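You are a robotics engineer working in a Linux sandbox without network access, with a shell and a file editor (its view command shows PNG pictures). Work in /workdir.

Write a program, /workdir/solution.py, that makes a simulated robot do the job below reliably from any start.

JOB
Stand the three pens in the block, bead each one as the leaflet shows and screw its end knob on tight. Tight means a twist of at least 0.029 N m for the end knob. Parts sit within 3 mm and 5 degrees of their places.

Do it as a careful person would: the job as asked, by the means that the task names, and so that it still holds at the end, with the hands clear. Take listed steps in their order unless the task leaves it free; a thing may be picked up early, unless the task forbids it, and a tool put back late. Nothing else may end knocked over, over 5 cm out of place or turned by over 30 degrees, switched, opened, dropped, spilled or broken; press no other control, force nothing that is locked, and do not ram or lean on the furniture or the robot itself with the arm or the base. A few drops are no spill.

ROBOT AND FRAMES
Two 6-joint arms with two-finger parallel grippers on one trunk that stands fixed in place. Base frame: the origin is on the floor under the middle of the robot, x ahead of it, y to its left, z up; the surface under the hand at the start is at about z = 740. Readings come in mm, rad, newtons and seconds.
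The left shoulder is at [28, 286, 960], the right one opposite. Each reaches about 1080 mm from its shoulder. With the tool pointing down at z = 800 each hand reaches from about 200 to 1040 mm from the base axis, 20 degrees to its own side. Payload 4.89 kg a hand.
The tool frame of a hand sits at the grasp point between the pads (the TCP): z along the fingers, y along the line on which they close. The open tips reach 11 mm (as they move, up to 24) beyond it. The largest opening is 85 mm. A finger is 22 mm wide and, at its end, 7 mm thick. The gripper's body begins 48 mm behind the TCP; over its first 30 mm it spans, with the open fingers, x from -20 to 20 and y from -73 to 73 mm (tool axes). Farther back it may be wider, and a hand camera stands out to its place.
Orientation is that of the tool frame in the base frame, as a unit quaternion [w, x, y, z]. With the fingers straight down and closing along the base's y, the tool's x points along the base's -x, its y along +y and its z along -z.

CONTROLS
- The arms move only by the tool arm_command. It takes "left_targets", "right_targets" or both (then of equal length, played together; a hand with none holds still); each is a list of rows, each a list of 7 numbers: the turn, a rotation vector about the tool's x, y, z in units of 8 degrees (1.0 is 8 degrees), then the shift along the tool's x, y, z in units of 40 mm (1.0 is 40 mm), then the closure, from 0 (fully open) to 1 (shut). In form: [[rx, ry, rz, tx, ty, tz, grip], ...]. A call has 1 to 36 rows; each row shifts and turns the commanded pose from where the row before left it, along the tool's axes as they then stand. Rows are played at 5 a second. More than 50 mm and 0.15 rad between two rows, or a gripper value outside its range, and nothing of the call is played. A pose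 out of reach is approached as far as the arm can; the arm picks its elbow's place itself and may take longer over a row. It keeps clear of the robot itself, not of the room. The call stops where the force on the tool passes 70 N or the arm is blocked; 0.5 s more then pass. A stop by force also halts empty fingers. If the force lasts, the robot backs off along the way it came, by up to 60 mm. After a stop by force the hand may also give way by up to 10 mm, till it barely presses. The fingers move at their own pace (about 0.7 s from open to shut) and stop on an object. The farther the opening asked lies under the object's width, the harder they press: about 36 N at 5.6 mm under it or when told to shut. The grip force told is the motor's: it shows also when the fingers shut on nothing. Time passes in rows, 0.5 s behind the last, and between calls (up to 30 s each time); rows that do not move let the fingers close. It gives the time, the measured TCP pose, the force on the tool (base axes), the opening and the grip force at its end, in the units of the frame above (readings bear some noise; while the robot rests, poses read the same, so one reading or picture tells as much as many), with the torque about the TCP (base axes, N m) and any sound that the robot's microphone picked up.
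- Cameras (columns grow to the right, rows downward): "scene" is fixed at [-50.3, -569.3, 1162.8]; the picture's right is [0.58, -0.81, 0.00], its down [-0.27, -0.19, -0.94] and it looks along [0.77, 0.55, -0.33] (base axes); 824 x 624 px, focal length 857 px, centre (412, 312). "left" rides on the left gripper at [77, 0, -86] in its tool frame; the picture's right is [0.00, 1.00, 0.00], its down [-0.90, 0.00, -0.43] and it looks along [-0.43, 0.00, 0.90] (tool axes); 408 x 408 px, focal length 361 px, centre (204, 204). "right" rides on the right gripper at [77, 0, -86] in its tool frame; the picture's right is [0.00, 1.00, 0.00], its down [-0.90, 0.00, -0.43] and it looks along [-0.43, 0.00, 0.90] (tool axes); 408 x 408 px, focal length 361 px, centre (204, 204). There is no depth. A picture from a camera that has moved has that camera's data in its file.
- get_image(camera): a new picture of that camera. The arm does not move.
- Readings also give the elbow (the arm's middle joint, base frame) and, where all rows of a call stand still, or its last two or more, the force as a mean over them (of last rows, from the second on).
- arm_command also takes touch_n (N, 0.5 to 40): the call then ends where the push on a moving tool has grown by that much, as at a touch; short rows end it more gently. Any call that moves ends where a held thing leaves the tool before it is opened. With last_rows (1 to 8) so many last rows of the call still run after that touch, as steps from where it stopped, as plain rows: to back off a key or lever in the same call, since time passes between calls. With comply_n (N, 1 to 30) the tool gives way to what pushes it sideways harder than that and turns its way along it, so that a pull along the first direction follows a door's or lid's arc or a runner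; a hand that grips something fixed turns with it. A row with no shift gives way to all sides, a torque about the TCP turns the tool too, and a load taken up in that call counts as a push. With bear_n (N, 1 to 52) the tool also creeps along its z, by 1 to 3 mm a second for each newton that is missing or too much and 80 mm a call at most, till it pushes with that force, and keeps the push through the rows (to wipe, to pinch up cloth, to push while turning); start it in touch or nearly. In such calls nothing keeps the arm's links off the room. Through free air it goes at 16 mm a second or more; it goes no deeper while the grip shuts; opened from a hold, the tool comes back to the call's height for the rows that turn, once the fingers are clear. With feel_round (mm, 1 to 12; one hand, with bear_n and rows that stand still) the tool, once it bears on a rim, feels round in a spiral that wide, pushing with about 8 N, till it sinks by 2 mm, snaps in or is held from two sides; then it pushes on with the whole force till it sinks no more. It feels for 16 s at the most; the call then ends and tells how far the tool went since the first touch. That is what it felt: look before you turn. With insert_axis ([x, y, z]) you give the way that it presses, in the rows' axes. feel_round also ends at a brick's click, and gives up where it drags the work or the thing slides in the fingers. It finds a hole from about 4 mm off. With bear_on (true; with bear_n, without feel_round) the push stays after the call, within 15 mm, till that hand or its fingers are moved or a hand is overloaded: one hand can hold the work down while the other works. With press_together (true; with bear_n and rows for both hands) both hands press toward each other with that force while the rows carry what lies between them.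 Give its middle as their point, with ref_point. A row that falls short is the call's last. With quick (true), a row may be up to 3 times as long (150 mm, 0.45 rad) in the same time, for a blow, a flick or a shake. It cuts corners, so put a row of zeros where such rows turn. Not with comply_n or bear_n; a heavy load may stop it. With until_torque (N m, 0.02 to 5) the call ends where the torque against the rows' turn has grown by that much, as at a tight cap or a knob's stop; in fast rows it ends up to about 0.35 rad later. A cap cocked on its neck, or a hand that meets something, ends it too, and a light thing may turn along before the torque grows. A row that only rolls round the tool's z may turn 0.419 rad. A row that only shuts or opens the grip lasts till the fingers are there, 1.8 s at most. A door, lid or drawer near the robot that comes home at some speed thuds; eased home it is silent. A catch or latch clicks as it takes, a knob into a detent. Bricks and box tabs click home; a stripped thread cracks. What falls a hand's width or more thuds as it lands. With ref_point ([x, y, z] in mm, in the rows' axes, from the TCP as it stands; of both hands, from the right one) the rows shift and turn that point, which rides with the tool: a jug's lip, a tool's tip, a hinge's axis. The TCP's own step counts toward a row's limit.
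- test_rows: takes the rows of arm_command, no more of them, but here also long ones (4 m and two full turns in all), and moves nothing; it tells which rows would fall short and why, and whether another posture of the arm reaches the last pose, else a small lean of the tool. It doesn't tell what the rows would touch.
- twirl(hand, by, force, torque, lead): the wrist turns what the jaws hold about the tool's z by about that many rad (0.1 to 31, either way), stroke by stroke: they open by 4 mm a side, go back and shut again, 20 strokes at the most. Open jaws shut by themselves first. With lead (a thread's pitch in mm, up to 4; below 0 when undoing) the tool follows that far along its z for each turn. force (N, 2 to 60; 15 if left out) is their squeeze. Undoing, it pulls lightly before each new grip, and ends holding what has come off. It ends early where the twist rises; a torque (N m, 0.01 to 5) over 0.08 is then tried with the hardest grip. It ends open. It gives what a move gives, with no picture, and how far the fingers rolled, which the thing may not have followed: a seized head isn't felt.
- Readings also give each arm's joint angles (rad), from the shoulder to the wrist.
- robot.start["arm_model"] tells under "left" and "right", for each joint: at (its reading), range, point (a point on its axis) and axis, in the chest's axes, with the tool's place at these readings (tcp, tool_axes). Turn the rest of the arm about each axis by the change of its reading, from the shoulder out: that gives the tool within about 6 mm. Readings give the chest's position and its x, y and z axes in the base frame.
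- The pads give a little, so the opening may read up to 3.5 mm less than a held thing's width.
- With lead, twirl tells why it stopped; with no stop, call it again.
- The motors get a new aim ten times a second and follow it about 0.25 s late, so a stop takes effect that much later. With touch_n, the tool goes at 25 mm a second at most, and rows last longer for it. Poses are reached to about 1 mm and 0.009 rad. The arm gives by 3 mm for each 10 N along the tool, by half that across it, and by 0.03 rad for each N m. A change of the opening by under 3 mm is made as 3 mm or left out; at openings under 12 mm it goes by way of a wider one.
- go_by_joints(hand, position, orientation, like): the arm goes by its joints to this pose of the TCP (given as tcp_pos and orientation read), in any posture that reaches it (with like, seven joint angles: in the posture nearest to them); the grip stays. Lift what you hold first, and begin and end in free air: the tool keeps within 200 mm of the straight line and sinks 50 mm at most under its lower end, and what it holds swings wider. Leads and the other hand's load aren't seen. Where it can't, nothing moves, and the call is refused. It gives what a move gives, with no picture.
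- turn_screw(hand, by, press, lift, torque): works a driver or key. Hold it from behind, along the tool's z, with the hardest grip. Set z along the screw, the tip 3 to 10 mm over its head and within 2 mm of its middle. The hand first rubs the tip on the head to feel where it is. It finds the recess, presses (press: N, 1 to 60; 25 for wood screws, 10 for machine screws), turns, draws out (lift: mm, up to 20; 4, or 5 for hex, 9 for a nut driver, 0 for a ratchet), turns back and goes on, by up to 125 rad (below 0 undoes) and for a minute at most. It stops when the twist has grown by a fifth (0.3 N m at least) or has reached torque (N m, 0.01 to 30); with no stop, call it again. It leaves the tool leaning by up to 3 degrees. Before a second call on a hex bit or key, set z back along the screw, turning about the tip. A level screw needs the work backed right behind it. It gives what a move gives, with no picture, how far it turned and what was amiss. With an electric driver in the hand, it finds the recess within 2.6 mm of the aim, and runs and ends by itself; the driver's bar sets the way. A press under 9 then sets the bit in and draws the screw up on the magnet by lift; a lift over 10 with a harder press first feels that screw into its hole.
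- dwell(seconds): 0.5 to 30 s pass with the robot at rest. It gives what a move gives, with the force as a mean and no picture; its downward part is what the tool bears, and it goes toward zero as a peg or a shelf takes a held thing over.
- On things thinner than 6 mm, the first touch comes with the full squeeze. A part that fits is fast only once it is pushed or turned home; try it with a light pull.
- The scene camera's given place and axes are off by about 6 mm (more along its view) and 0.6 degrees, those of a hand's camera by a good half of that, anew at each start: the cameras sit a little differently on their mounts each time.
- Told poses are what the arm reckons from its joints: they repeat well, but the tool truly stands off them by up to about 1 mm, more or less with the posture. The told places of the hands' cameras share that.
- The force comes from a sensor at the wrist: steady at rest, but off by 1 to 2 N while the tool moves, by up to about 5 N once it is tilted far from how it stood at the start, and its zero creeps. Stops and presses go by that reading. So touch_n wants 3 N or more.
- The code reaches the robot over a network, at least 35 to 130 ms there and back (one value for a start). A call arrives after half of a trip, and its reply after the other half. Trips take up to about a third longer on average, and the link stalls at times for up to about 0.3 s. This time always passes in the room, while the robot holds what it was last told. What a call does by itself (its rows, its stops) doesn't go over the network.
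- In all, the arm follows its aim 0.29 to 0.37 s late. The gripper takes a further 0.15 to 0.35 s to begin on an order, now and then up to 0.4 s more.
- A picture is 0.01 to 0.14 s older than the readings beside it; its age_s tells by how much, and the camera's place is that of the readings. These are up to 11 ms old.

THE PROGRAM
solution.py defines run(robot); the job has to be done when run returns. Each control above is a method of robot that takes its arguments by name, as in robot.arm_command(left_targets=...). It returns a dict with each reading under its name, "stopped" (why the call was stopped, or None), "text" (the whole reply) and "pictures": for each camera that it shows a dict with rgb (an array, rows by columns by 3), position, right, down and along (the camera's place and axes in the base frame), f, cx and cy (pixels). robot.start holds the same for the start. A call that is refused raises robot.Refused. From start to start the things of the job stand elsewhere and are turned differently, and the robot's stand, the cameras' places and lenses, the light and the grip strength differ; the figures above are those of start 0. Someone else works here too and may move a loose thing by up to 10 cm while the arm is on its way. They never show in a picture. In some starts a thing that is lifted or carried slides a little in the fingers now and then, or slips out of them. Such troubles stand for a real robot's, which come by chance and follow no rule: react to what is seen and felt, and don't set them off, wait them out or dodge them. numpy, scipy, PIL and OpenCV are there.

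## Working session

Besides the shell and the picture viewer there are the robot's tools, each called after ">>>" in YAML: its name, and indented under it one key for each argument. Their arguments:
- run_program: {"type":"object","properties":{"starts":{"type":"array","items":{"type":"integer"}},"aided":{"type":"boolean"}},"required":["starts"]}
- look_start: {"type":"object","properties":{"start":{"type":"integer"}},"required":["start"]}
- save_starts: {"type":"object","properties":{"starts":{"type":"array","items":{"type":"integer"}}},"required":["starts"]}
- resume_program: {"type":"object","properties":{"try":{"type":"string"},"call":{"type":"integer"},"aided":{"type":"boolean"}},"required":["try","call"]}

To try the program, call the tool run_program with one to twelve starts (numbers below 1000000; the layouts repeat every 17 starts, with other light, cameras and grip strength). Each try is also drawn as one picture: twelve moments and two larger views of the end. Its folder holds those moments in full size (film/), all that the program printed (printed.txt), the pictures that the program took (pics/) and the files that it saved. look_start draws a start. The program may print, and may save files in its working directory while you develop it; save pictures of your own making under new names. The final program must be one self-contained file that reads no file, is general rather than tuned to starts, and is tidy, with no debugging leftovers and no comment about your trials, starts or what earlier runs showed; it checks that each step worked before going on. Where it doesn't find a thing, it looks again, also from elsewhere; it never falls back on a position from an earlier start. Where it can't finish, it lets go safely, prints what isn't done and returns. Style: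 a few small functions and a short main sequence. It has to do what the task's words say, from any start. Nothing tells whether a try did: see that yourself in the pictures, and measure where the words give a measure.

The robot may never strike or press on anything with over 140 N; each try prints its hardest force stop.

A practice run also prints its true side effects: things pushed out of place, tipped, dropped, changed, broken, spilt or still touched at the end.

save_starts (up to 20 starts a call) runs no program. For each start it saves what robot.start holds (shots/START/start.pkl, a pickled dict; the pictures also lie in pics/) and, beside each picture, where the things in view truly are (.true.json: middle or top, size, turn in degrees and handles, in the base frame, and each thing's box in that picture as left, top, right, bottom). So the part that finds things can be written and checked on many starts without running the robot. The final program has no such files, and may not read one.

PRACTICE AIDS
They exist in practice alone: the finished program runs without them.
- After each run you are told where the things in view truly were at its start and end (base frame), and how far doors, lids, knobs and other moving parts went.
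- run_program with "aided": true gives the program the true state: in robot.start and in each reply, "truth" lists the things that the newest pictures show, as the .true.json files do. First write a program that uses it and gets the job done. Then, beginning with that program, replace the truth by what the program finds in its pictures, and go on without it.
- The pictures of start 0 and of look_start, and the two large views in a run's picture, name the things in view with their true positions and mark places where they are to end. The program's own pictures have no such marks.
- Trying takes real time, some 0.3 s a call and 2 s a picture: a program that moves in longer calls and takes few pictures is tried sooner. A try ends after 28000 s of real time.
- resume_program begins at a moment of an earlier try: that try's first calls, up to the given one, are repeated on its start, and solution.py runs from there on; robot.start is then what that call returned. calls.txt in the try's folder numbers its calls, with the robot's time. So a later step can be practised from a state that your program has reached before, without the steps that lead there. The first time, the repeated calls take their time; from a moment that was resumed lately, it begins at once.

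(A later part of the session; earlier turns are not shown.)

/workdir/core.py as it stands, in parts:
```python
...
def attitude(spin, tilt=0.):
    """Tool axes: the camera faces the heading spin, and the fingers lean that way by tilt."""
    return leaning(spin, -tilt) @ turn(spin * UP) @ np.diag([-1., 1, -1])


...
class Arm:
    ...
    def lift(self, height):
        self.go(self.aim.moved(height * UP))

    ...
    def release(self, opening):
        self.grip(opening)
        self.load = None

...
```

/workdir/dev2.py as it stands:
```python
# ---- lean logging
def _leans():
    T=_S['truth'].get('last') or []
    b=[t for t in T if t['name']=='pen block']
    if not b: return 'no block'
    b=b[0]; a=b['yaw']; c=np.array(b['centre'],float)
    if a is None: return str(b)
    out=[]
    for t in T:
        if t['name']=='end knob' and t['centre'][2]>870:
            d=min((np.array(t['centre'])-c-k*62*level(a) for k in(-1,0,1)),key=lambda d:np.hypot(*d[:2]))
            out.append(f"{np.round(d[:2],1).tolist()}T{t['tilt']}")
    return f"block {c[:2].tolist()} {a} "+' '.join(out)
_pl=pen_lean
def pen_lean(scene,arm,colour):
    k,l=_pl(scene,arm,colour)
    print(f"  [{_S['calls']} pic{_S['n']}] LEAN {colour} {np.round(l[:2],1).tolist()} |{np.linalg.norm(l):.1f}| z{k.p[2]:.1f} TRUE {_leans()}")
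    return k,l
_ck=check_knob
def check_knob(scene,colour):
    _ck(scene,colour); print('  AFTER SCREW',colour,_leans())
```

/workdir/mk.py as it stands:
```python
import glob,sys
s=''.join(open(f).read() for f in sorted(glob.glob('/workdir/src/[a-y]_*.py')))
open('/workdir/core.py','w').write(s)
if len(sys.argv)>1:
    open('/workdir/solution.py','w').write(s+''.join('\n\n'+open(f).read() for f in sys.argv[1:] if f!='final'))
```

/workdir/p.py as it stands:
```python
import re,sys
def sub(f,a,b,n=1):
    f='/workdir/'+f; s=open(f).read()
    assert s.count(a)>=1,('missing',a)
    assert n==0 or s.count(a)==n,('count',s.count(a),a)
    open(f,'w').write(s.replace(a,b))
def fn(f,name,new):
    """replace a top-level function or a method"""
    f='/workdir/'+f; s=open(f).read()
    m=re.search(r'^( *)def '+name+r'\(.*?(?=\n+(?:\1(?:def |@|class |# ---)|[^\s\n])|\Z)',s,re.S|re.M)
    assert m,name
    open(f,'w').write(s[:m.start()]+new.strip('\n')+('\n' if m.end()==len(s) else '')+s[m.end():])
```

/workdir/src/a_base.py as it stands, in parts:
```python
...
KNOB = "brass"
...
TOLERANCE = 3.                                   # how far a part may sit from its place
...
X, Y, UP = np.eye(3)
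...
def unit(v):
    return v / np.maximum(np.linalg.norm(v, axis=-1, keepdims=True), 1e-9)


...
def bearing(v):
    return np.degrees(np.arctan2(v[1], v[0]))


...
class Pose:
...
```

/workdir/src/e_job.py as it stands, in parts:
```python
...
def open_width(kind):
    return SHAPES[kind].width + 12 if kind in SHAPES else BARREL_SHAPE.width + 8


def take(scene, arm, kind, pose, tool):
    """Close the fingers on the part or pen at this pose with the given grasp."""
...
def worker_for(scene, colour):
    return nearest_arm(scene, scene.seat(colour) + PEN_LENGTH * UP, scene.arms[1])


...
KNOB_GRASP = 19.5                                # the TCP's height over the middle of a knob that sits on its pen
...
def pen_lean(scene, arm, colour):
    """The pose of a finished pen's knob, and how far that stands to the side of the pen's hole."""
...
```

>>> run_program:
  starts: [102,103,104,107,108,109,111,112]
  aided: true

```text
start 102: the program ran to its end; ended at 2080 s after 878 calls; force stops 0; side effects: none; picture: runs/033_start102/film.png
truly, at the start (base frame, mm): pen block middle [653.0, -18.0, 763.0], turned 166.0 degrees; beadable pen middle [674.0, 267.0, 761.0], turned -95.0 degrees; small bead middle [631.0, -261.0, 755.0], turned -70.0 degrees; large bead middle [495.0, -174.0, 757.0], turned 115.0 degrees; hexagon bead middle [581.0, -282.0, 755.0], turned 91.0 degrees; beadable pen middle [669.0, 214.0, 761.0], turned -95.0 degrees; hexagon bead middle [651.0, -120.0, 755.0], turned -128.0 degrees; large bead middle [581.0, -222.0, 757.0], turned 91.0 degrees; small bead middle [495.0, -213.0, 755.0], turned -108.0 degrees; beadable pen middle [679.0, 319.0, 761.0], turned -95.0 degrees; large bead middle [516.0, -273.0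, 757.0], turned 33.0 degrees; small bead middle [567.0, -90.0, 748.0], turned 106.0 degrees; hexagon bead middle [494.0, -128.0, 755.0], turned -160.0 degrees; end knob middle [460.0, -163.0, 755.0], turned 91.0 degrees; end knob middle [461.0, -223.0, 755.0], turned 91.0 degrees; end knob middle [461.0, -283.0, 755.0], turned 91.0 degrees
truly, at the end (base frame, mm): pen block middle [654.0, -18.0, 763.0], turned 166.0 degrees; beadable pen middle [713.0, -34.0, 814.0], turned -143.0 degrees; small bead middle [712.0, -34.0, 836.0], turned -3.0 degrees; large bead middle [713.0, -35.0, 852.0], turned 144.0 degrees; hexagon bead middle [713.0, -35.0, 868.0], turned 159.0 degrees; beadable pen middle [654.0, -19.0, 814.0], turned -111.0 degrees; hexagon bead middle [654.0, -19.0, 836.0], turned -75.0 degrees; large bead middle [654.0, -20.0, 852.0], turned 144.0 degrees; small bead middle [654.0, -20.0, 868.0], turned -105.0 degrees; beadable pen middle [593.0, -3.0, 814.0], turned -114.0 degrees; large bead middle [593.0, -4.0, 838.0], turned 92.0 degrees; small bead middle [594.0, -3.0, 854.0], turned 101.0 degrees; hexagon bead middle [593.0, -3.0, 868.0], turned -135.0 degrees; end knob middle [654.0, -20.0, 882.0], turned 88.0 degrees; end knob middle [593.0, -3.0, 882.0], turned 134.0 degrees; end knob middle [713.0, -35.0, 882.0], turned 135.0 degrees
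[300] Mishap: the fingers touched something on the way to the blue
[878] end: clock 2079.7 calls 878 pics 244 cpu 51 tight 3

start 103: the program ran to its end; ended at 2629 s after 1135 calls; force stops 0; side effects: none; picture: runs/033_start103/film.png
truly, at the start (base frame, mm): pen block middle [786.0, 7.0, 763.0], turned 8.0 degrees; beadable pen middle [748.0, 221.0, 761.0], turned -99.0 degrees; small bead middle [553.0, -325.0, 748.0], turned -89.0 degrees; large bead middle [778.0, -150.0, 757.0], turned -141.0 degrees; hexagon bead middle [755.0, -324.0, 755.0], turned 95.0 degrees; beadable pen middle [740.0, 168.0, 761.0], turned -99.0 degrees; hexagon bead middle [653.0, -181.0, 755.0], turned -22.0 degrees; large bead middle [750.0, -264.0, 757.0], turned 95.0 degrees; small bead middle [690.0, -270.0, 755.0], turned 95.0 degrees; beadable pen middle [757.0, 272.0, 761.0], turned -99.0 degrees; large bead middle [695.0, -329.0, 757.0], turned 95.0 degrees; small bead middle [586.0, -168.0, 755.0], turned -32.0 degrees; hexagon bead middle [738.0, -164.0, 755.0], turned -2.0 degrees; end knob middle [625.0, -215.0, 755.0], turned 95.0 degrees; end knob middle [630.0, -275.0, 755.0], turned 95.0 degrees; end knob middle [635.0, -335.0, 755.0], turned 95.0 degrees
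truly, at the end (base frame, mm): pen block middle [783.0, 7.0, 763.0], turned 9.0 degrees; beadable pen middle [722.0, -3.0, 814.0], turned -107.0 degrees; small bead middle [722.0, -3.0, 836.0], turned 178.0 degrees; large bead middle [722.0, -3.0, 852.0], turned 161.0 degrees; hexagon bead middle [722.0, -4.0, 868.0], turned 163.0 degrees; beadable pen middle [783.0, 7.0, 814.0], turned -158.0 degrees; hexagon bead middle [782.0, 7.0, 836.0], turned 38.0 degrees; large bead middle [782.0, 7.0, 852.0], turned 143.0 degrees; small bead middle [782.0, 6.0, 868.0], turned 147.0 degrees; beadable pen middle [844.0, 18.0, 814.0], turned -176.0 degrees; large bead middle [844.0, 18.0, 838.0], turned 39.0 degrees; small bead middle [843.0, 18.0, 854.0], turned -62.0 degrees; hexagon bead middle [843.0, 18.0, 868.0], turned -61.0 degrees; end knob middle [843.0, 18.0, 882.0], turned 134.0 degrees; end knob middle [782.0, 7.0, 882.0], turned 139.0 degrees; end knob middle [722.0, -3.0, 882.0], turned 173.0 degrees
[422] Mishap: the right arm stopped in row 25 (right hand): the held thing left the tool; the commanded pose is now 
[493] Mishap: the right arm stopped in row 12 (right hand): the held thing left the tool; the commanded pose is now 
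[1135] end: clock 2629.2 calls 1135 pics 291 cpu 66 tight 3

start 104: the program ran to its end; ended at 1974 s after 847 calls; force stops 0; side effects: none; picture: runs/033_start104/film.png
truly, at the start (base frame, mm): pen block middle [553.0, 67.0, 763.0], turned 40.0 degrees; beadable pen middle [548.0, 294.0, 761.0], turned -62.0 degrees; small bead middle [617.0, -279.0, 755.0], turned 86.0 degrees; large bead middle [512.0, -119.0, 757.0], turned 164.0 degrees; hexagon bead middle [558.0, -275.0, 755.0], turned 86.0 degrees; beadable pen middle [573.0, 248.0, 761.0], turned -62.0 degrees; hexagon bead middle [590.0, -173.0, 755.0], turned 130.0 degrees; large bead middle [561.0, -216.0, 757.0], turned 86.0 degrees; small bead middle [501.0, -212.0, 755.0], turned 86.0 degrees; beadable pen middle [523.0, 340.0, 761.0], turned -62.0 degrees; large bead middle [522.0, -279.0, 757.0], turned -30.0 degrees; small bead middle [396.0, -98.0, 747.0], turned -73.0 degrees; hexagon bead middle [476.0, -264.0, 755.0], turned 40.0 degrees; end knob middle [445.0, -148.0, 755.0], turned 86.0 degrees; end knob middle [442.0, -208.0, 755.0], turned 86.0 degrees; end knob middle [438.0, -268.0, 755.0], turned 86.0 degrees
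truly, at the end (base frame, mm): pen block middle [554.0, 68.0, 763.0], turned 40.0 degrees; beadable pen middle [506.0, 28.0, 814.0], turned -129.0 degrees; small bead middle [506.0, 29.0, 836.0], turned 154.0 degrees; large bead middle [506.0, 28.0, 852.0], turned -143.0 degrees; hexagon bead middle [506.0, 29.0, 868.0], turned 172.0 degrees; beadable pen middle [554.0, 67.0, 814.0], turned -128.0 degrees; hexagon bead middle [554.0, 67.0, 836.0], turned 172.0 degrees; large bead middle [553.0, 66.0, 852.0], turned 151.0 degrees; small bead middle [554.0, 65.0, 868.0], turned 156.0 degrees; beadable pen middle [601.0, 107.0, 814.0], turned -129.0 degrees; large bead middle [602.0, 107.0, 838.0], turned -30.0 degrees; small bead middle [601.0, 106.0, 854.0], turned -57.0 degrees; hexagon bead middle [601.0, 106.0, 868.0], turned 54.0 degrees; end knob middle [601.0, 106.0, 882.0], turned 131.0 degrees; end knob middle [554.0, 66.0, 882.0], turned 116.0 degrees; end knob middle [506.0, 28.0, 882.0], turned 149.0 degrees
[847] end: clock 1974.1 calls 847 pics 230 cpu 42 tight 3

start 107: the program ran to its end; ended at 3122 s after 1415 calls; force stops 0; side effects: none; picture: runs/033_start107/film.png
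truly, at the start (base frame, mm): pen block middle [760.0, 93.0, 763.0], turned -128.0 degrees; beadable pen middle [739.0, 296.0, 761.0], turned -80.0 degrees; small bead middle [734.0, -190.0, 755.0], turned -145.0 degrees; large bead middle [639.0, -51.0, 757.0], turned -88.0 degrees; hexagon bead middle [682.0, -224.0, 755.0], turned 88.0 degrees; beadable pen middle [749.0, 243.0, 761.0], turned -80.0 degrees; hexagon bead middle [674.0, -84.0, 755.0], turned -170.0 degrees; large bead middle [685.0, -164.0, 757.0], turned 88.0 degrees; small bead middle [653.0, -166.0, 755.0], turned -171.0 degrees; beadable pen middle [730.0, 347.0, 761.0], turned -80.0 degrees; large bead middle [609.0, -215.0, 757.0], turned -67.0 degrees; small bead middle [700.0, -23.0, 747.0], turned 177.0 degrees; hexagon bead middle [757.0, -22.0, 747.0], turned 173.0 degrees; end knob middle [567.0, -99.0, 755.0], turned 88.0 degrees; end knob middle [565.0, -159.0, 755.0], turned 88.0 degrees; end knob middle [562.0, -219.0, 755.0], turned 88.0 degrees
truly, at the end (base frame, mm): pen block middle [760.0, 94.0, 763.0], turned -128.0 degrees; beadable pen middle [798.0, 142.0, 814.0], turned -115.0 degrees; small bead middle [798.0, 142.0, 836.0], turned -91.0 degrees; large bead middle [798.0, 141.0, 852.0], turned -87.0 degrees; hexagon bead middle [798.0, 141.0, 868.0], turned -172.0 degrees; beadable pen middle [761.0, 93.0, 814.0], turned -117.0 degrees; hexagon bead middle [761.0, 92.0, 836.0], turned -134.0 degrees; large bead middle [761.0, 92.0, 852.0], turned 99.0 degrees; small bead middle [761.0, 92.0, 868.0], turned 144.0 degrees; beadable pen middle [722.0, 44.0, 814.0], turned -115.0 degrees; large bead middle [722.0, 44.0, 838.0], turned 1.0 degrees; small bead middle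 [722.0, 43.0, 854.0], turned -62.0 degrees; hexagon bead middle [721.0, 43.0, 868.0], turned -136.0 degrees; end knob middle [798.0, 141.0, 882.0], turned 33.0 degrees; end knob middle [761.0, 92.0, 882.0], turned 114.0 degrees; end knob middle [722.0, 43.0, 882.0], turned 141.0 degrees
[200] Mishap: the white part does not go onto the pink pen
[293] Mishap: the white part does not go onto the pink pen
[362] Mishap: the white part has slid in the fingers
[718] Mishap: the black part does not go onto the teal pen
[853] Mishap: the brass part has slid in the fingers
[1415] end: clock 3121.6 calls 1415 pics 362 cpu 82 tight 3

start 108: the program ran to its end; ended at 1887 s after 787 calls; force stops 0; side effects: none; picture: runs/033_start108/film.png
truly, at the start (base frame, mm): pen block middle [623.0, 9.0, 763.0], turned -58.0 degrees; beadable pen middle [593.0, 222.0, 761.0], turned -98.0 degrees; small bead middle [673.0, -321.0, 755.0], turned -88.0 degrees; large bead middle [536.0, -210.0, 757.0], turned -12.0 degrees; hexagon bead middle [608.0, -330.0, 755.0], turned 90.0 degrees; beadable pen middle [585.0, 170.0, 761.0], turned -98.0 degrees; hexagon bead middle [463.0, -142.0, 749.0], turned -175.0 degrees; large bead middle [608.0, -270.0, 757.0], turned 90.0 degrees; small bead middle [548.0, -270.0, 755.0], turned 90.0 degrees; beadable pen middle [600.0, 274.0, 761.0], turned -98.0 degrees; large bead middle [548.0, -330.0, 757.0], turned 90.0 degrees; small bead middle [448.0, -209.0, 754.0], turned 180.0 degrees; hexagon bead middle [604.0, -118.0, 747.0], turned -67.0 degrees; end knob middle [487.0, -211.0, 755.0], turned 90.0 degrees; end knob middle [488.0, -271.0, 755.0], turned 90.0 degrees; end knob middle [488.0, -331.0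, 755.0], turned 90.0 degrees
truly, at the end (base frame, mm): pen block middle [623.0, 8.0, 763.0], turned -58.0 degrees; beadable pen middle [591.0, 59.0, 814.0], turned -116.0 degrees; small bead middle [591.0, 59.0, 836.0], turned -3.0 degrees; large bead middle [591.0, 59.0, 852.0], turned 45.0 degrees; hexagon bead middle [591.0, 59.0, 868.0], turned 169.0 degrees; beadable pen middle [624.0, 8.0, 814.0], turned -67.0 degrees; hexagon bead middle [625.0, 7.0, 836.0], turned 156.0 degrees; large bead middle [625.0, 8.0, 852.0], turned -169.0 degrees; small bead middle [625.0, 8.0, 868.0], turned 150.0 degrees; beadable pen middle [658.0, -44.0, 814.0], turned -69.0 degrees; large bead middle [658.0, -44.0, 838.0], turned 166.0 degrees; small bead middle [658.0, -44.0, 854.0], turned -153.0 degrees; hexagon bead middle [658.0, -44.0, 868.0], turned -79.0 degrees; end knob middle [626.0, 8.0, 882.0], turned 123.0 degrees; end knob middle [591.0, 59.0, 882.0], turned 139.0 degrees; end knob middle [659.0, -44.0, 882.0], turned 140.0 degrees
[787] end: clock 1886.9 calls 787 pics 212 cpu 44 tight 3

start 109: the program ran to its end; ended at 2772 s after 1201 calls; force stops 0; side effects: none; picture: runs/033_start109/film.png
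truly, at the start (base frame, mm): pen block middle [758.0, 63.0, 763.0], turned 150.0 degrees; beadable pen middle [716.0, 270.0, 761.0], turned -91.0 degrees; small bead middle [766.0, -237.0, 755.0], turned -148.0 degrees; large bead middle [656.0, -71.0, 749.0], turned -96.0 degrees; hexagon bead middle [700.0, -273.0, 755.0], turned 95.0 degrees; beadable pen middle [715.0, 217.0, 761.0], turned -91.0 degrees; hexagon bead middle [749.0, -119.0, 755.0], turned 109.0 degrees; large bead middle [695.0, -213.0, 757.0], turned 95.0 degrees; small bead middle [606.0, -187.0, 755.0], turned 167.0 degrees; beadable pen middle [718.0, 322.0, 761.0], turned -91.0 degrees; large bead middle [640.0, -278.0, 757.0], turned 95.0 degrees; small bead middle [598.0, -119.0, 755.0], turned 179.0 degrees; hexagon bead middle [646.0, -153.0, 755.0], turned -18.0 degrees; end knob middle [517.0, -81.0, 746.0], turned -123.0 degrees; end knob middle [576.0, -223.0, 755.0], turned 95.0 degrees; end knob middle [581.0, -283.0, 755.0], turned 95.0 degrees
truly, at the end (base frame, mm): pen block middle [757.0, 64.0, 763.0], turned 150.0 degrees; beadable pen middle [810.0, 32.0, 814.0], turned -99.0 degrees; small bead middle [811.0, 31.0, 836.0], turned 147.0 degrees; large bead middle [811.0, 31.0, 852.0], turned -61.0 degrees; hexagon bead middle [811.0, 31.0, 868.0], turned 161.0 degrees; beadable pen middle [756.0, 63.0, 814.0], turned -112.0 degrees; hexagon bead middle [756.0, 63.0, 836.0], turned 163.0 degrees; large bead middle [756.0, 62.0, 852.0], turned 52.0 degrees; small bead middle [756.0, 62.0, 868.0], turned 160.0 degrees; beadable pen middle [702.0, 95.0, 814.0], turned -110.0 degrees; large bead middle [702.0, 95.0, 838.0], turned 148.0 degrees; small bead middle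 [702.0, 94.0, 854.0], turned 126.0 degrees; hexagon bead middle [702.0, 94.0, 868.0], turned 49.0 degrees; end knob middle [702.0, 95.0, 882.0], turned 170.0 degrees; end knob middle [756.0, 63.0, 882.0], turned 137.0 degrees; end knob middle [811.0, 31.0, 882.0], turned 135.0 degrees
[179] Mishap: the white part does not go onto the pink pen
[384] Mishap: the teal part has slid in the fingers
[520] Mishap: the blue part does not go onto the black pen
[663] Mishap: the black part has slid in the fingers
[1201] end: clock 2772.2 calls 1201 pics 334 cpu 71 tight 3

start 111: the program ran to its end; ended at 2522 s after 1134 calls; force stops 0; side effects: none; picture: runs/033_start111/film.png
truly, at the start (base frame, mm): pen block middle [664.0, -29.0, 763.0], turned 180.0 degrees; beadable pen middle [676.0, 184.0, 761.0], turned -68.0 degrees; small bead middle [686.0, -378.0, 755.0], turned 85.0 degrees; large bead middle [498.0, -197.0, 757.0], turned -171.0 degrees; hexagon bead middle [615.0, -376.0, 755.0], turned 144.0 degrees; beadable pen middle [696.0, 135.0, 761.0], turned -68.0 degrees; hexagon bead middle [699.0, -220.0, 755.0], turned -106.0 degrees; large bead middle [632.0, -313.0, 757.0], turned 85.0 degrees; small bead middle [478.0, -328.0, 755.0], turned -60.0 degrees; beadable pen middle [656.0, 232.0, 761.0], turned -68.0 degrees; large bead middle [543.0, -351.0, 757.0], turned -149.0 degrees; small bead middle [551.0, -232.0, 755.0], turned -24.0 degrees; hexagon bead middle [692.0, -319.0, 755.0], turned 85.0 degrees; end knob middle [518.0, -243.0, 755.0], turned 85.0 degrees; end knob middle [512.0, -303.0, 755.0], turned 85.0 degrees; end knob middle [507.0, -362.0, 755.0], turned 85.0 degrees
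truly, at the end (base frame, mm): pen block middle [663.0, -30.0, 763.0], turned 179.0 degrees; beadable pen middle [725.0, -32.0, 814.0], turned -131.0 degrees; small bead middle [725.0, -32.0, 836.0], turned -97.0 degrees; large bead middle [725.0, -33.0, 852.0], turned 144.0 degrees; hexagon bead middle [725.0, -33.0, 868.0], turned -142.0 degrees; beadable pen middle [663.0, -30.0, 814.0], turned -114.0 degrees; hexagon bead middle [663.0, -31.0, 836.0], turned -79.0 degrees; large bead middle [662.0, -31.0, 852.0], turned 60.0 degrees; small bead middle [663.0, -31.0, 868.0], turned 26.0 degrees; beadable pen middle [601.0, -30.0, 814.0], turned -115.0 degrees; large bead middle [602.0, -30.0, 838.0], turned -38.0 degrees; small bead middle [601.0, -31.0, 854.0], turned 94.0 degrees; hexagon bead middle [601.0, -31.0, 868.0], turned 104.0 degrees; end knob middle [725.0, -33.0, 882.0], turned 116.0 degrees; end knob middle [663.0, -31.0, 882.0], turned 103.0 degrees; end knob middle [601.0, -31.0, 882.0], turned 172.0 degrees
[276] Mishap: the pink part does not go onto the pink pen
[371] Mishap: the teal part has slid in the fingers
[496] Mishap: the right arm stopped in row 25 (right hand): the held thing left the tool; the commanded pose is now 
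[566] Mishap: the right arm stopped in row 23 (right hand): the held thing left the tool; the commanded pose is now 
[697] Mishap: the right arm stopped in row 7 (right hand): the held thing left the tool; the commanded pose is now t
[1134] end: clock 2521.6 calls 1134 pics 320 cpu 74 tight 3

start 112: the program ran to its end; ended at 2218 s after 956 calls; force stops 0; side effects: none; picture: runs/033_start112/film.png
truly, at the start (base frame, mm): pen block middle [608.0, -77.0, 763.0], turned 37.0 degrees; beadable pen middle [590.0, 139.0, 761.0], turned -121.0 degrees; small bead middle [586.0, -360.0, 755.0], turned 180.0 degrees; large bead middle [598.0, -150.0, 750.0], turned 7.0 degrees; hexagon bead middle [556.0, -369.0, 755.0], turned 89.0 degrees; beadable pen middle [563.0, 94.0, 761.0], turned -121.0 degrees; hexagon bead middle [469.0, -298.0, 755.0], turned -99.0 degrees; large bead middle [557.0, -309.0, 757.0], turned 89.0 degrees; small bead middle [383.0, -222.0, 747.0], turned -73.0 degrees; beadable pen middle [617.0, 183.0, 761.0], turned -121.0 degrees; large bead middle [471.0, -374.0, 757.0], turned 29.0 degrees; small bead middle [471.0, -199.0, 755.0], turned -71.0 degrees; hexagon bead middle [607.0, -271.0, 755.0], turned 66.0 degrees; end knob middle [438.0, -247.0, 755.0], turned 89.0 degrees; end knob middle [437.0, -307.0, 755.0], turned 89.0 degrees; end knob middle [436.0, -367.0, 755.0], turned 89.0 degrees
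truly, at the end (base frame, mm): pen block middle [609.0, -74.0, 763.0], turned 37.0 degrees; beadable pen middle [559.0, -112.0, 814.0], turned -129.0 degrees; small bead middle [558.0, -113.0, 836.0], turned -48.0 degrees; large bead middle [558.0, -113.0, 852.0], turned 51.0 degrees; hexagon bead middle [558.0, -113.0, 868.0], turned 158.0 degrees; beadable pen middle [608.0, -74.0, 814.0], turned -137.0 degrees; hexagon bead middle [608.0, -75.0, 836.0], turned 36.0 degrees; large bead middle [607.0, -75.0, 852.0], turned 161.0 degrees; small bead middle [607.0, -75.0, 868.0], turned -13.0 degrees; beadable pen middle [657.0, -37.0, 814.0], turned -145.0 degrees; large bead middle [657.0, -37.0, 838.0], turned 42.0 degrees; small bead middle [656.0, -37.0, 854.0], turned -13.0 degrees; hexagon bead middle [657.0, -37.0, 868.0], turned 101.0 degrees; end knob middle [608.0, -75.0, 882.0], turned 125.0 degrees; end knob middle [657.0, -37.0, 882.0], turned 149.0 degrees; end knob middle [558.0, -113.0, 882.0], turned 147.0 degrees
[323] Mishap: the fingers did not close on the blue
[441] Mishap: the black part has slid in the fingers
[956] end: clock 2218.2 calls 956 pics 271 cpu 55 tight 3
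```

```bash
cd /workdir; for s in 102 103 104 107 108 109 111 112; do echo == $s; grep -E "LEAN|AFTER SCREW black|leans|Not done" runs/033_start$s/log.txt | cut -c1-170 | head -24; done
```

```text
== 102
  AFTER SCREW black block [654.0, -18.0] 166.0 [0.0, -3.0]T1 [-0.8, 0.0]T0 [-1.2, -2.0]T1
  [818 pic219] LEAN black [-0.6, -0.3] |0.6| z881.8 TRUE block [654.0, -18.0] 166.0 [0.0, -3.0]T1 [-0.8, 0.0]T0 [-1.2, -2.0]T1
  [824 pic222] LEAN pink [-1.0, -1.8] |2.1| z882.1 TRUE block [654.0, -18.0] 166.0 [0.0, -3.0]T1 [-0.8, 0.0]T0 [-1.2, -2.0]T1
  [830 pic225] LEAN teal [0.4, -2.5] |2.6| z881.6 TRUE block [654.0, -18.0] 166.0 [0.0, -3.0]T1 [-0.8, 0.0]T0 [-1.2, -2.0]T1
  [843 pic229] LEAN black [-0.7, -0.2] |0.7| z882.0 TRUE block [654.0, -18.0] 166.0 [0.0, -2.0]T1 [-0.8, 0.0]T0 [-1.2, -2.0]T1
  [849 pic232] LEAN pink [-1.0, -1.7] |2.0| z882.1 TRUE block [654.0, -18.0] 166.0 [0.0, -2.0]T1 [-0.8, 0.0]T0 [-1.2, -2.0]T1
  [855 pic235] LEAN teal [0.1, -1.2] |1.2| z881.9 TRUE block [654.0, -18.0] 166.0 [0.0, -2.0]T1 [-0.8, 0.0]T0 [-1.2, -2.0]T1
  [861 pic238] LEAN black [-0.5, -0.2] |0.6| z881.9 TRUE block [654.0, -18.0] 166.0 [0.0, -2.0]T1 [-0.8, 0.0]T0 [-1.2, -2.0]T1
  [867 pic241] LEAN pink [-1.0, -1.6] |1.9| z881.9 TRUE block [654.0, -18.0] 166.0 [0.0, -2.0]T1 [-0.8, 0.0]T0 [-1.2, -2.0]T1
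  [873 pic244] LEAN teal [0.2, -1.1] |1.1| z881.7 TRUE block [654.0, -18.0] 166.0 [0.0, -2.0]T1 [-0.8, 0.0]T0 [-1.2, -2.0]T1
== 103
  AFTER SCREW black block [783.0, 7.0] 9.0 [-0.2, 1.3]T1 [-1.0, -2.0]T1 [0.2, -1.3]T1
  [1032 pic255] LEAN black [-0.9, 0.4] |1.0| z880.5 TRUE block [783.0, 7.0] 9.0 [-0.2, 1.3]T1 [-1.0, -2.0]T1 [0.2, -1.3]T1
  [1039 pic258] LEAN pink [-0.4, -2.3] |2.4| z882.3 TRUE block [783.0, 7.0] 9.0 [-0.2, 1.3]T1 [-1.0, -2.0]T1 [0.2, -1.3]T1
  [1052 pic262] LEAN teal [-0.9, -2.7] |2.9| z881.9 TRUE block [783.0, 7.0] 9.0 [-1.2, 1.3]T1 [-1.0, -2.0]T1 [0.2, -1.3]T1
  [1066 pic266] LEAN black [-1.2, 0.7] |1.4| z880.5 TRUE block [783.0, 7.0] 9.0 [-1.2, 1.3]T1 [-1.0, 0.0]T1 [0.2, -1.3]T1
  [1073 pic269] LEAN pink [-0.4, -2.3] |2.3| z882.3 TRUE block [783.0, 7.0] 9.0 [-1.2, 1.3]T1 [-1.0, 0.0]T1 [0.2, -1.3]T1
  [1086 pic273] LEAN teal [-1.1, -1.2] |1.7| z882.0 TRUE block [783.0, 7.0] 9.0 [-1.2, 1.3]T1 [-1.0, 0.0]T1 [0.2, -0.3]T1
  [1094 pic276] LEAN black [-1.2, 0.7] |1.4| z880.5 TRUE block [783.0, 7.0] 9.0 [-1.2, 1.3]T1 [-1.0, 0.0]T1 [0.2, -0.3]T1
  [1102 pic279] LEAN pink [-0.1, -2.1] |2.1| z882.3 TRUE block [783.0, 7.0] 9.0 [-1.2, 1.3]T1 [-1.0, 0.0]T1 [0.2, -0.3]T1
  [1108 pic282] LEAN teal [-1.0, -1.5] |1.8| z882.1 TRUE block [783.0, 7.0] 9.0 [-1.2, 1.3]T1 [-1.0, 0.0]T1 [0.2, -0.3]T1
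  [1116 pic285] LEAN black [-1.3, 0.8] |1.5| z880.4 TRUE block [783.0, 7.0] 9.0 [-1.2, 1.3]T1 [-1.0, 0.0]T1 [0.2, -0.3]T1
  [1124 pic288] LEAN pink [0.0, -2.2] |2.2| z882.1 TRUE block [783.0, 7.0] 9.0 [-1.2, 1.3]T1 [-1.0, 0.0]T1 [0.2, -0.3]T1
  [1130 pic291] LEAN teal [-1.0, -1.1] |1.5| z882.3 TRUE block [783.0, 7.0] 9.0 [-1.2, 1.3]T1 [-1.0, 0.0]T1 [0.2, -0.3]T1
== 104
  AFTER SCREW black block [554.0, 68.0] 40.0 [-0.5, -0.9]T0 [0.0, -3.0]T2 [-1.5, -2.1]T1
  [741 pic192] LEAN black [-0.1, -0.7] |0.7| z881.2 TRUE block [554.0, 68.0] 40.0 [-0.5, -0.9]T0 [0.0, -3.0]T2 [-1.5, -2.1]T1
  [747 pic195] LEAN pink [-0.9, -3.0] |3.1| z881.7 TRUE block [554.0, 68.0] 40.0 [-0.5, -0.9]T0 [0.0, -3.0]T2 [-1.5, -2.1]T1
  [760 pic199] LEAN teal [-0.2, -3.4] |3.4| z881.0 TRUE block [554.0, 68.0] 40.0 [-0.5, -2.9]T1 [0.0, -3.0]T2 [-1.5, -1.1]T1
  [773 pic203] LEAN black [-0.5, -2.4] |2.4| z881.2 TRUE block [554.0, 68.0] 40.0 [-0.5, -2.9]T1 [0.0, -3.0]T1 [-1.5, -1.1]T1
  [786 pic207] LEAN pink [-0.4, -2.2] |2.3| z881.5 TRUE block [554.0, 68.0] 40.0 [-0.5, -1.9]T1 [0.0, -3.0]T1 [-1.5, -1.1]T1
  [799 pic211] LEAN teal [-0.0, -2.6] |2.6| z881.5 TRUE block [554.0, 68.0] 40.0 [-0.5, -1.9]T1 [0.0, -3.0]T1 [-1.5, -1.1]T1
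  [812 pic215] LEAN black [-0.3, -2.1] |2.1| z881.3 TRUE block [554.0, 68.0] 40.0 [-0.5, -1.9]T1 [0.0, -2.0]T1 [-0.5, -0.1]T0
  [818 pic218] LEAN pink [-0.1, -0.6] |0.6| z881.5 TRUE block [554.0, 68.0] 40.0 [-0.5, -1.9]T1 [0.0, -2.0]T1 [-0.5, -0.1]T0
  [824 pic221] LEAN teal [-0.1, -2.2] |2.2| z881.2 TRUE block [554.0, 68.0] 40.0 [-0.5, -1.9]T1 [0.0, -2.0]T1 [-0.5, -0.1]T0
  [830 pic224] LEAN black [-0.6, -1.9] |2.0| z881.2 TRUE block [554.0, 68.0] 40.0 [-0.5, -1.9]T1 [0.0, -2.0]T1 [-0.5, -0.1]T0
  [836 pic227] LEAN pink [-0.0, -0.7] |0.7| z881.5 TRUE block [554.0, 68.0] 40.0 [-0.5, -1.9]T1 [0.0, -2.0]T1 [-0.5, -0.1]T0
  [842 pic230] LEAN teal [-0.2, -2.2] |2.2| z881.2 TRUE block [554.0, 68.0] 40.0 [-0.5, -1.9]T1 [0.0, -2.0]T1 [-0.5, -0.1]T0
== 107
  AFTER SCREW black block [760.0, 94.0] -128.0 [-0.2, -1.9]T1 [1.0, -3.0]T1 [0.2, -2.1]T1
  [1317 pic327] LEAN black [-1.2, -1.0] |1.6| z881.5 TRUE block [760.0, 94.0] -128.0 [-0.2, -1.9]T1 [1.0, -3.0]T1 [0.2, -2.1]T1
  [1324 pic330] LEAN pink [-0.2, -1.8] |1.8| z880.6 TRUE block [760.0, 94.0] -128.0 [-0.2, -1.9]T1 [1.0, -3.0]T1 [0.2, -2.1]T1
  [1331 pic333] LEAN teal [-0.1, -2.6] |2.6| z881.2 TRUE block [760.0, 94.0] -128.0 [-0.2, -1.9]T1 [1.0, -3.0]T1 [0.2, -2.1]T1
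  [1344 pic337] LEAN black [-1.1, -1.1] |1.6| z881.3 TRUE block [760.0, 94.0] -128.0 [-0.2, -1.9]T1 [1.0, -3.0]T1 [0.2, -2.1]T1
  [1352 pic340] LEAN pink [-0.3, -1.8] |1.9| z880.8 TRUE block [760.0, 94.0] -128.0 [-0.2, -1.9]T1 [1.0, -3.0]T1 [0.2, -2.1]T1
  [1360 pic343] LEAN teal [0.0, -2.3] |2.3| z881.2 TRUE block [760.0, 94.0] -128.0 [-0.2, -1.9]T1 [1.0, -3.0]T1 [0.2, -2.1]T1
  [1373 pic347] LEAN black [-1.2, -1.1] |1.6| z881.4 TRUE block [760.0, 94.0] -128.0 [-0.2, -1.9]T1 [1.0, -2.0]T1 [0.2, -2.1]T1
  [1380 pic350] LEAN pink [-0.3, -1.9] |1.9| z880.6 TRUE block [760.0, 94.0] -128.0 [-0.2, -1.9]T1 [1.0, -2.0]T1 [0.2, -2.1]T1
  [1388 pic353] LEAN teal [0.1, -2.1] |2.1| z881.2 TRUE block [760.0, 94.0] -128.0 [-0.2, -1.9]T1 [1.0, -2.0]T1 [0.2, -2.1]T1
  [1394 pic356] LEAN black [-1.3, -1.0] |1.6| z881.2 TRUE block [760.0, 94.0] -128.0 [-0.2, -1.9]T1 [1.0, -2.0]T1 [0.2, -2.1]T1
  [1402 pic359] LEAN pink [-0.3, -1.9] |1.9| z880.6 TRUE block [760.0, 94.0] -128.0 [-0.2, -1.9]T1 [1.0, -2.0]T1 [0.2, -2.1]T1
  [1409 pic362] LEAN teal [0.0, -2.2] |2.2| z881.2 TRUE block [760.0, 94.0] -128.0 [-0.2, -1.9]T1 [1.0, -2.0]T1 [0.2, -2.1]T1
== 108
  AFTER SCREW black block [623.0, 8.0] -58.0 [3.0, 0.0]T1 [0.9, -1.6]T1 [3.1, 0.6]T1
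  [752 pic197] LEAN black [1.7, 0.5] |1.8| z882.6 TRUE block [623.0, 8.0] -58.0 [3.0, 0.0]T1 [0.9, -1.6]T1 [3.1, 0.6]T1
  [758 pic200] LEAN pink [0.0, -1.5] |1.5| z882.5 TRUE block [623.0, 8.0] -58.0 [3.0, 0.0]T1 [0.9, -1.6]T1 [3.1, 0.6]T1
  [764 pic203] LEAN teal [1.1, -0.2] |1.1| z882.3 TRUE block [623.0, 8.0] -58.0 [3.0, 0.0]T1 [0.9, -1.6]T1 [3.1, 0.6]T1
  [770 pic206] LEAN black [1.6, 0.5] |1.6| z883.0 TRUE block [623.0, 8.0] -58.0 [3.0, 0.0]T1 [0.9, -1.6]T1 [3.1, 0.6]T1
  [776 pic209] LEAN pink [0.0, -1.5] |1.5| z882.7 TRUE block [623.0, 8.0] -58.0 [3.0, 0.0]T1 [0.9, -1.6]T1 [3.1, 0.6]T1
  [782 pic212] LEAN teal [1.2, -0.0] |1.2| z882.7 TRUE block [623.0, 8.0] -58.0 [3.0, 0.0]T1 [0.9, -1.6]T1 [3.1, 0.6]T1
== 109
  AFTER SCREW black block [757.0, 64.0] 150.0 [-1.3, 0.0]T0 [-1.0, -1.0]T0 [-0.7, -4.0]T1
  [1115 pic299] LEAN black [-1.1, -0.5] |1.2| z881.8 TRUE block [757.0, 64.0] 150.0 [-1.3, 0.0]T0 [-1.0, -1.0]T0 [-0.7, -4.0]T1
  [1121 pic302] LEAN pink [0.7, -3.1] |3.2| z881.7 TRUE block [757.0, 64.0] 150.0 [-1.3, 0.0]T0 [-1.0, -1.0]T0 [-0.7, -4.0]T1
  [1134 pic306] LEAN teal [-0.6, -1.1] |1.3| z881.8 TRUE block [757.0, 64.0] 150.0 [-1.3, 0.0]T0 [-1.0, -1.0]T0 [-0.7, -3.0]T1
  [1140 pic309] LEAN black [-1.0, -0.4] |1.1| z881.7 TRUE block [757.0, 64.0] 150.0 [-1.3, 0.0]T0 [-1.0, -1.0]T0 [-0.7, -3.0]T1
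  [1146 pic312] LEAN pink [0.8, -2.7] |2.8| z881.9 TRUE block [757.0, 64.0] 150.0 [-1.3, 0.0]T0 [-1.0, -1.0]T0 [-0.7, -3.0]T1
  [1159 pic316] LEAN teal [-0.5, -1.2] |1.3| z881.6 TRUE block [757.0, 64.0] 150.0 [-1.3, 0.0]T0 [-1.0, -1.0]T0 [0.3, -2.0]T1
  [1165 pic319] LEAN black [-1.1, -0.3] |1.2| z881.7 TRUE block [757.0, 64.0] 150.0 [-1.3, 0.0]T0 [-1.0, -1.0]T0 [0.3, -2.0]T1
  [1171 pic322] LEAN pink [1.1, -1.5] |1.8| z882.1 TRUE block [757.0, 64.0] 150.0 [-1.3, 0.0]T0 [-1.0, -1.0]T0 [0.3, -2.0]T1
  [1177 pic325] LEAN teal [-0.6, -1.1] |1.3| z881.7 TRUE block [757.0, 64.0] 150.0 [-1.3, 0.0]T0 [-1.0, -1.0]T0 [0.3, -2.0]T1
  [1183 pic328] LEAN black [-1.0, -0.4] |1.1| z881.7 TRUE block [757.0, 64.0] 150.0 [-1.3, 0.0]T0 [-1.0, -1.0]T0 [0.3, -2.0]T1
  [1189 pic331] LEAN pink [1.2, -1.4] |1.8| z882.1 TRUE block [757.0, 64.0] 150.0 [-1.3, 0.0]T0 [-1.0, -1.0]T0 [0.3, -2.0]T1
  [1195 pic334] LEAN teal [-0.5, -1.0] |1.1| z881.5 TRUE block [757.0, 64.0] 150.0 [-1.3, 0.0]T0 [-1.0, -1.0]T0 [0.3, -2.0]T1
== 111
  AFTER SCREW black block [663.0, -30.0] 179.0 [0.0, -1.9]T1 [0.0, -1.0]T0 [-0.0, -2.1]T1
  [1099 pic305] LEAN black [0.2, -1.6] |1.6| z881.4 TRUE block [663.0, -30.0] 179.0 [0.0, -1.9]T1 [0.0, -1.0]T0 [-0.0, -2.1]T1
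  [1105 pic308] LEAN pink [-0.1, -1.1] |1.1| z881.3 TRUE block [663.0, -30.0] 179.0 [0.0, -1.9]T1 [0.0, -1.0]T0 [-0.0, -2.1]T1
  [1111 pic311] LEAN teal [-0.2, -0.5] |0.5| z881.6 TRUE block [663.0, -30.0] 179.0 [0.0, -1.9]T1 [0.0, -1.0]T0 [-0.0, -2.1]T1
  [1117 pic314] LEAN black [0.1, -1.6] |1.6| z881.3 TRUE block [663.0, -30.0] 179.0 [0.0, -1.9]T1 [0.0, -1.0]T0 [-0.0, -2.1]T1
  [1123 pic317] LEAN pink [-0.2, -1.1] |1.1| z881.5 TRUE block [663.0, -30.0] 179.0 [0.0, -1.9]T1 [0.0, -1.0]T0 [-0.0, -2.1]T1
  [1129 pic320] LEAN teal [-0.3, -0.6] |0.6| z881.5 TRUE block [663.0, -30.0] 179.0 [0.0, -1.9]T1 [0.0, -1.0]T0 [-0.0, -2.1]T1
== 112
  AFTER SCREW black block [609.0, -74.0] 37.0 [-1.0, -1.0]T0 [-1.5, -0.3]T0 [-3.5, 0.3]T1
  [871 pic236] LEAN black [-0.7, -0.7] |1.0| z881.8 TRUE block [609.0, -74.0] 37.0 [-1.0, -1.0]T0 [-1.5, -0.3]T0 [-3.5, 0.3]T1
  [877 pic239] LEAN pink [-2.5, -0.2] |2.5| z882.0 TRUE block [609.0, -74.0] 37.0 [-1.0, -1.0]T0 [-1.5, -0.3]T0 [-3.5, 0.3]T1
  [890 pic243] LEAN teal [-0.6, -0.9] |1.1| z881.9 TRUE block [609.0, -74.0] 37.0 [-1.0, -1.0]T0 [-1.5, -0.3]T0 [-1.5, -1.7]T1
  [896 pic246] LEAN black [-0.8, -0.7] |1.1| z881.7 TRUE block [609.0, -74.0] 37.0 [-1.0, -1.0]T0 [-1.5, -0.3]T0 [-1.5, -1.7]T1
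  [902 pic249] LEAN pink [-0.9, -2.2] |2.3| z881.8 TRUE block [609.0, -74.0] 37.0 [-1.0, -1.0]T0 [-1.5, -0.3]T0 [-1.5, -1.7]T1
  [915 pic253] LEAN teal [-0.7, -0.9] |1.1| z882.0 TRUE block [609.0, -74.0] 37.0 [-1.0, -1.0]T0 [-1.5, -0.3]T0 [-1.5, -1.7]T1
  [921 pic256] LEAN black [-0.8, -0.8] |1.1| z881.8 TRUE block [609.0, -74.0] 37.0 [-1.0, -1.0]T0 [-1.5, -0.3]T0 [-1.5, -1.7]T1
  [927 pic259] LEAN pink [-0.9, -2.0] |2.2| z882.2 TRUE block [609.0, -74.0] 37.0 [-1.0, -1.0]T0 [-1.5, -0.3]T0 [-1.5, -1.7]T1
  [933 pic262] LEAN teal [-0.4, -1.0] |1.1| z881.9 TRUE block [609.0, -74.0] 37.0 [-1.0, -1.0]T0 [-1.5, -0.3]T0 [-1.5, -1.7]T1
  [939 pic265] LEAN black [-0.8, -0.7] |1.1| z881.7 TRUE block [609.0, -74.0] 37.0 [-1.0, -1.0]T0 [-1.5, -0.3]T0 [-1.5, -1.7]T1
  [945 pic268] LEAN pink [-1.0, -1.9] |2.2| z882.2 TRUE block [609.0, -74.0] 37.0 [-1.0, -1.0]T0 [-1.5, -0.3]T0 [-1.5, -1.7]T1
  [951 pic271] LEAN teal [-0.6, -1.0] |1.1| z881.7 TRUE block [609.0, -74.0] 37.0 [-1.0, -1.0]T0 [-1.5, -0.3]T0 [-1.5, -1.7]T1
```

```bash
cd /workdir && cat > e2.py <<'E'
from p import *
fn('src/e_job.py','right_pen','''
def right_pen(scene, colour):
    """If a pen leans in its hole, ease it upright by its knob. Tells whether it leaned."""
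    arm = worker_for(scene, colour)
    knob, lean = pen_lean(scene, arm, colour)
    if leans := np.linalg.norm(lean) > TOLERANCE - 1:
        over_tip = knob.p - lean - unit(lean)    # the tip stands a little to the hole's other side
        outward = arm.outward(knob.p)
        axes = attitude(outward + (bearing(lean) - outward) % 180 - 90)
        take(scene, arm, KNOB, knob, Pose(over_tip + KNOB_GRASP * UP, axes))
        arm.release(open_width(KNOB))
        arm.lift(30)
    return leans
''')
E
python e2.py && python mk.py dev.py dev2.py && python -c "import solution" && sed -n '/- righting/,/- the job/p' src/e_job.py
```

```text
# ---------------------------------------------------------------- righting

def pen_lean(scene, arm, colour):
    """The pose of a finished pen's knob, and how far that stands to the side of the pen's hole."""
    views = look_at_pen(scene, arm, colour)
    follow_block(scene, arm, views, scene.block, least=0)
    place = scene.seat(colour, arm) + PEN_LENGTH * UP
    knob = measure_part(views, KNOB, place, upright=True)
    return knob, (knob.p - place) * (1, 1, 0)


def right_pen(scene, colour):
    """If a pen leans in its hole, ease it upright by its knob. Tells whether it leaned."""
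    arm = worker_for(scene, colour)
    knob, lean = pen_lean(scene, arm, colour)
    if leans := np.linalg.norm(lean) > TOLERANCE - 1:
        over_tip = knob.p - lean - unit(lean)    # the tip stands a little to the hole's other side
        outward = arm.outward(knob.p)
        axes = attitude(outward + (bearing(lean) - outward) % 180 - 90)
        take(scene, arm, KNOB, knob, Pose(over_tip + KNOB_GRASP * UP, axes))
        arm.release(open_width(KNOB))
        arm.lift(30)
    return leans


def right_pens(scene):
    """Go over the finished pens until none leans, since righting one may shake the others."""
    for _ in range(4):
        if not any([right_pen(scene, colour) for colour in sorted(scene.tight)]):
            return


def check_upright(scene):
    for colour in sorted(scene.tight):
        if np.linalg.norm(pen_lean(scene, worker_for(scene, colour), colour)[1]) > TOLERANCE:
            raise Trouble(f"the {colour} pen leans")


# ---------------------------------------------------------------- the job
```

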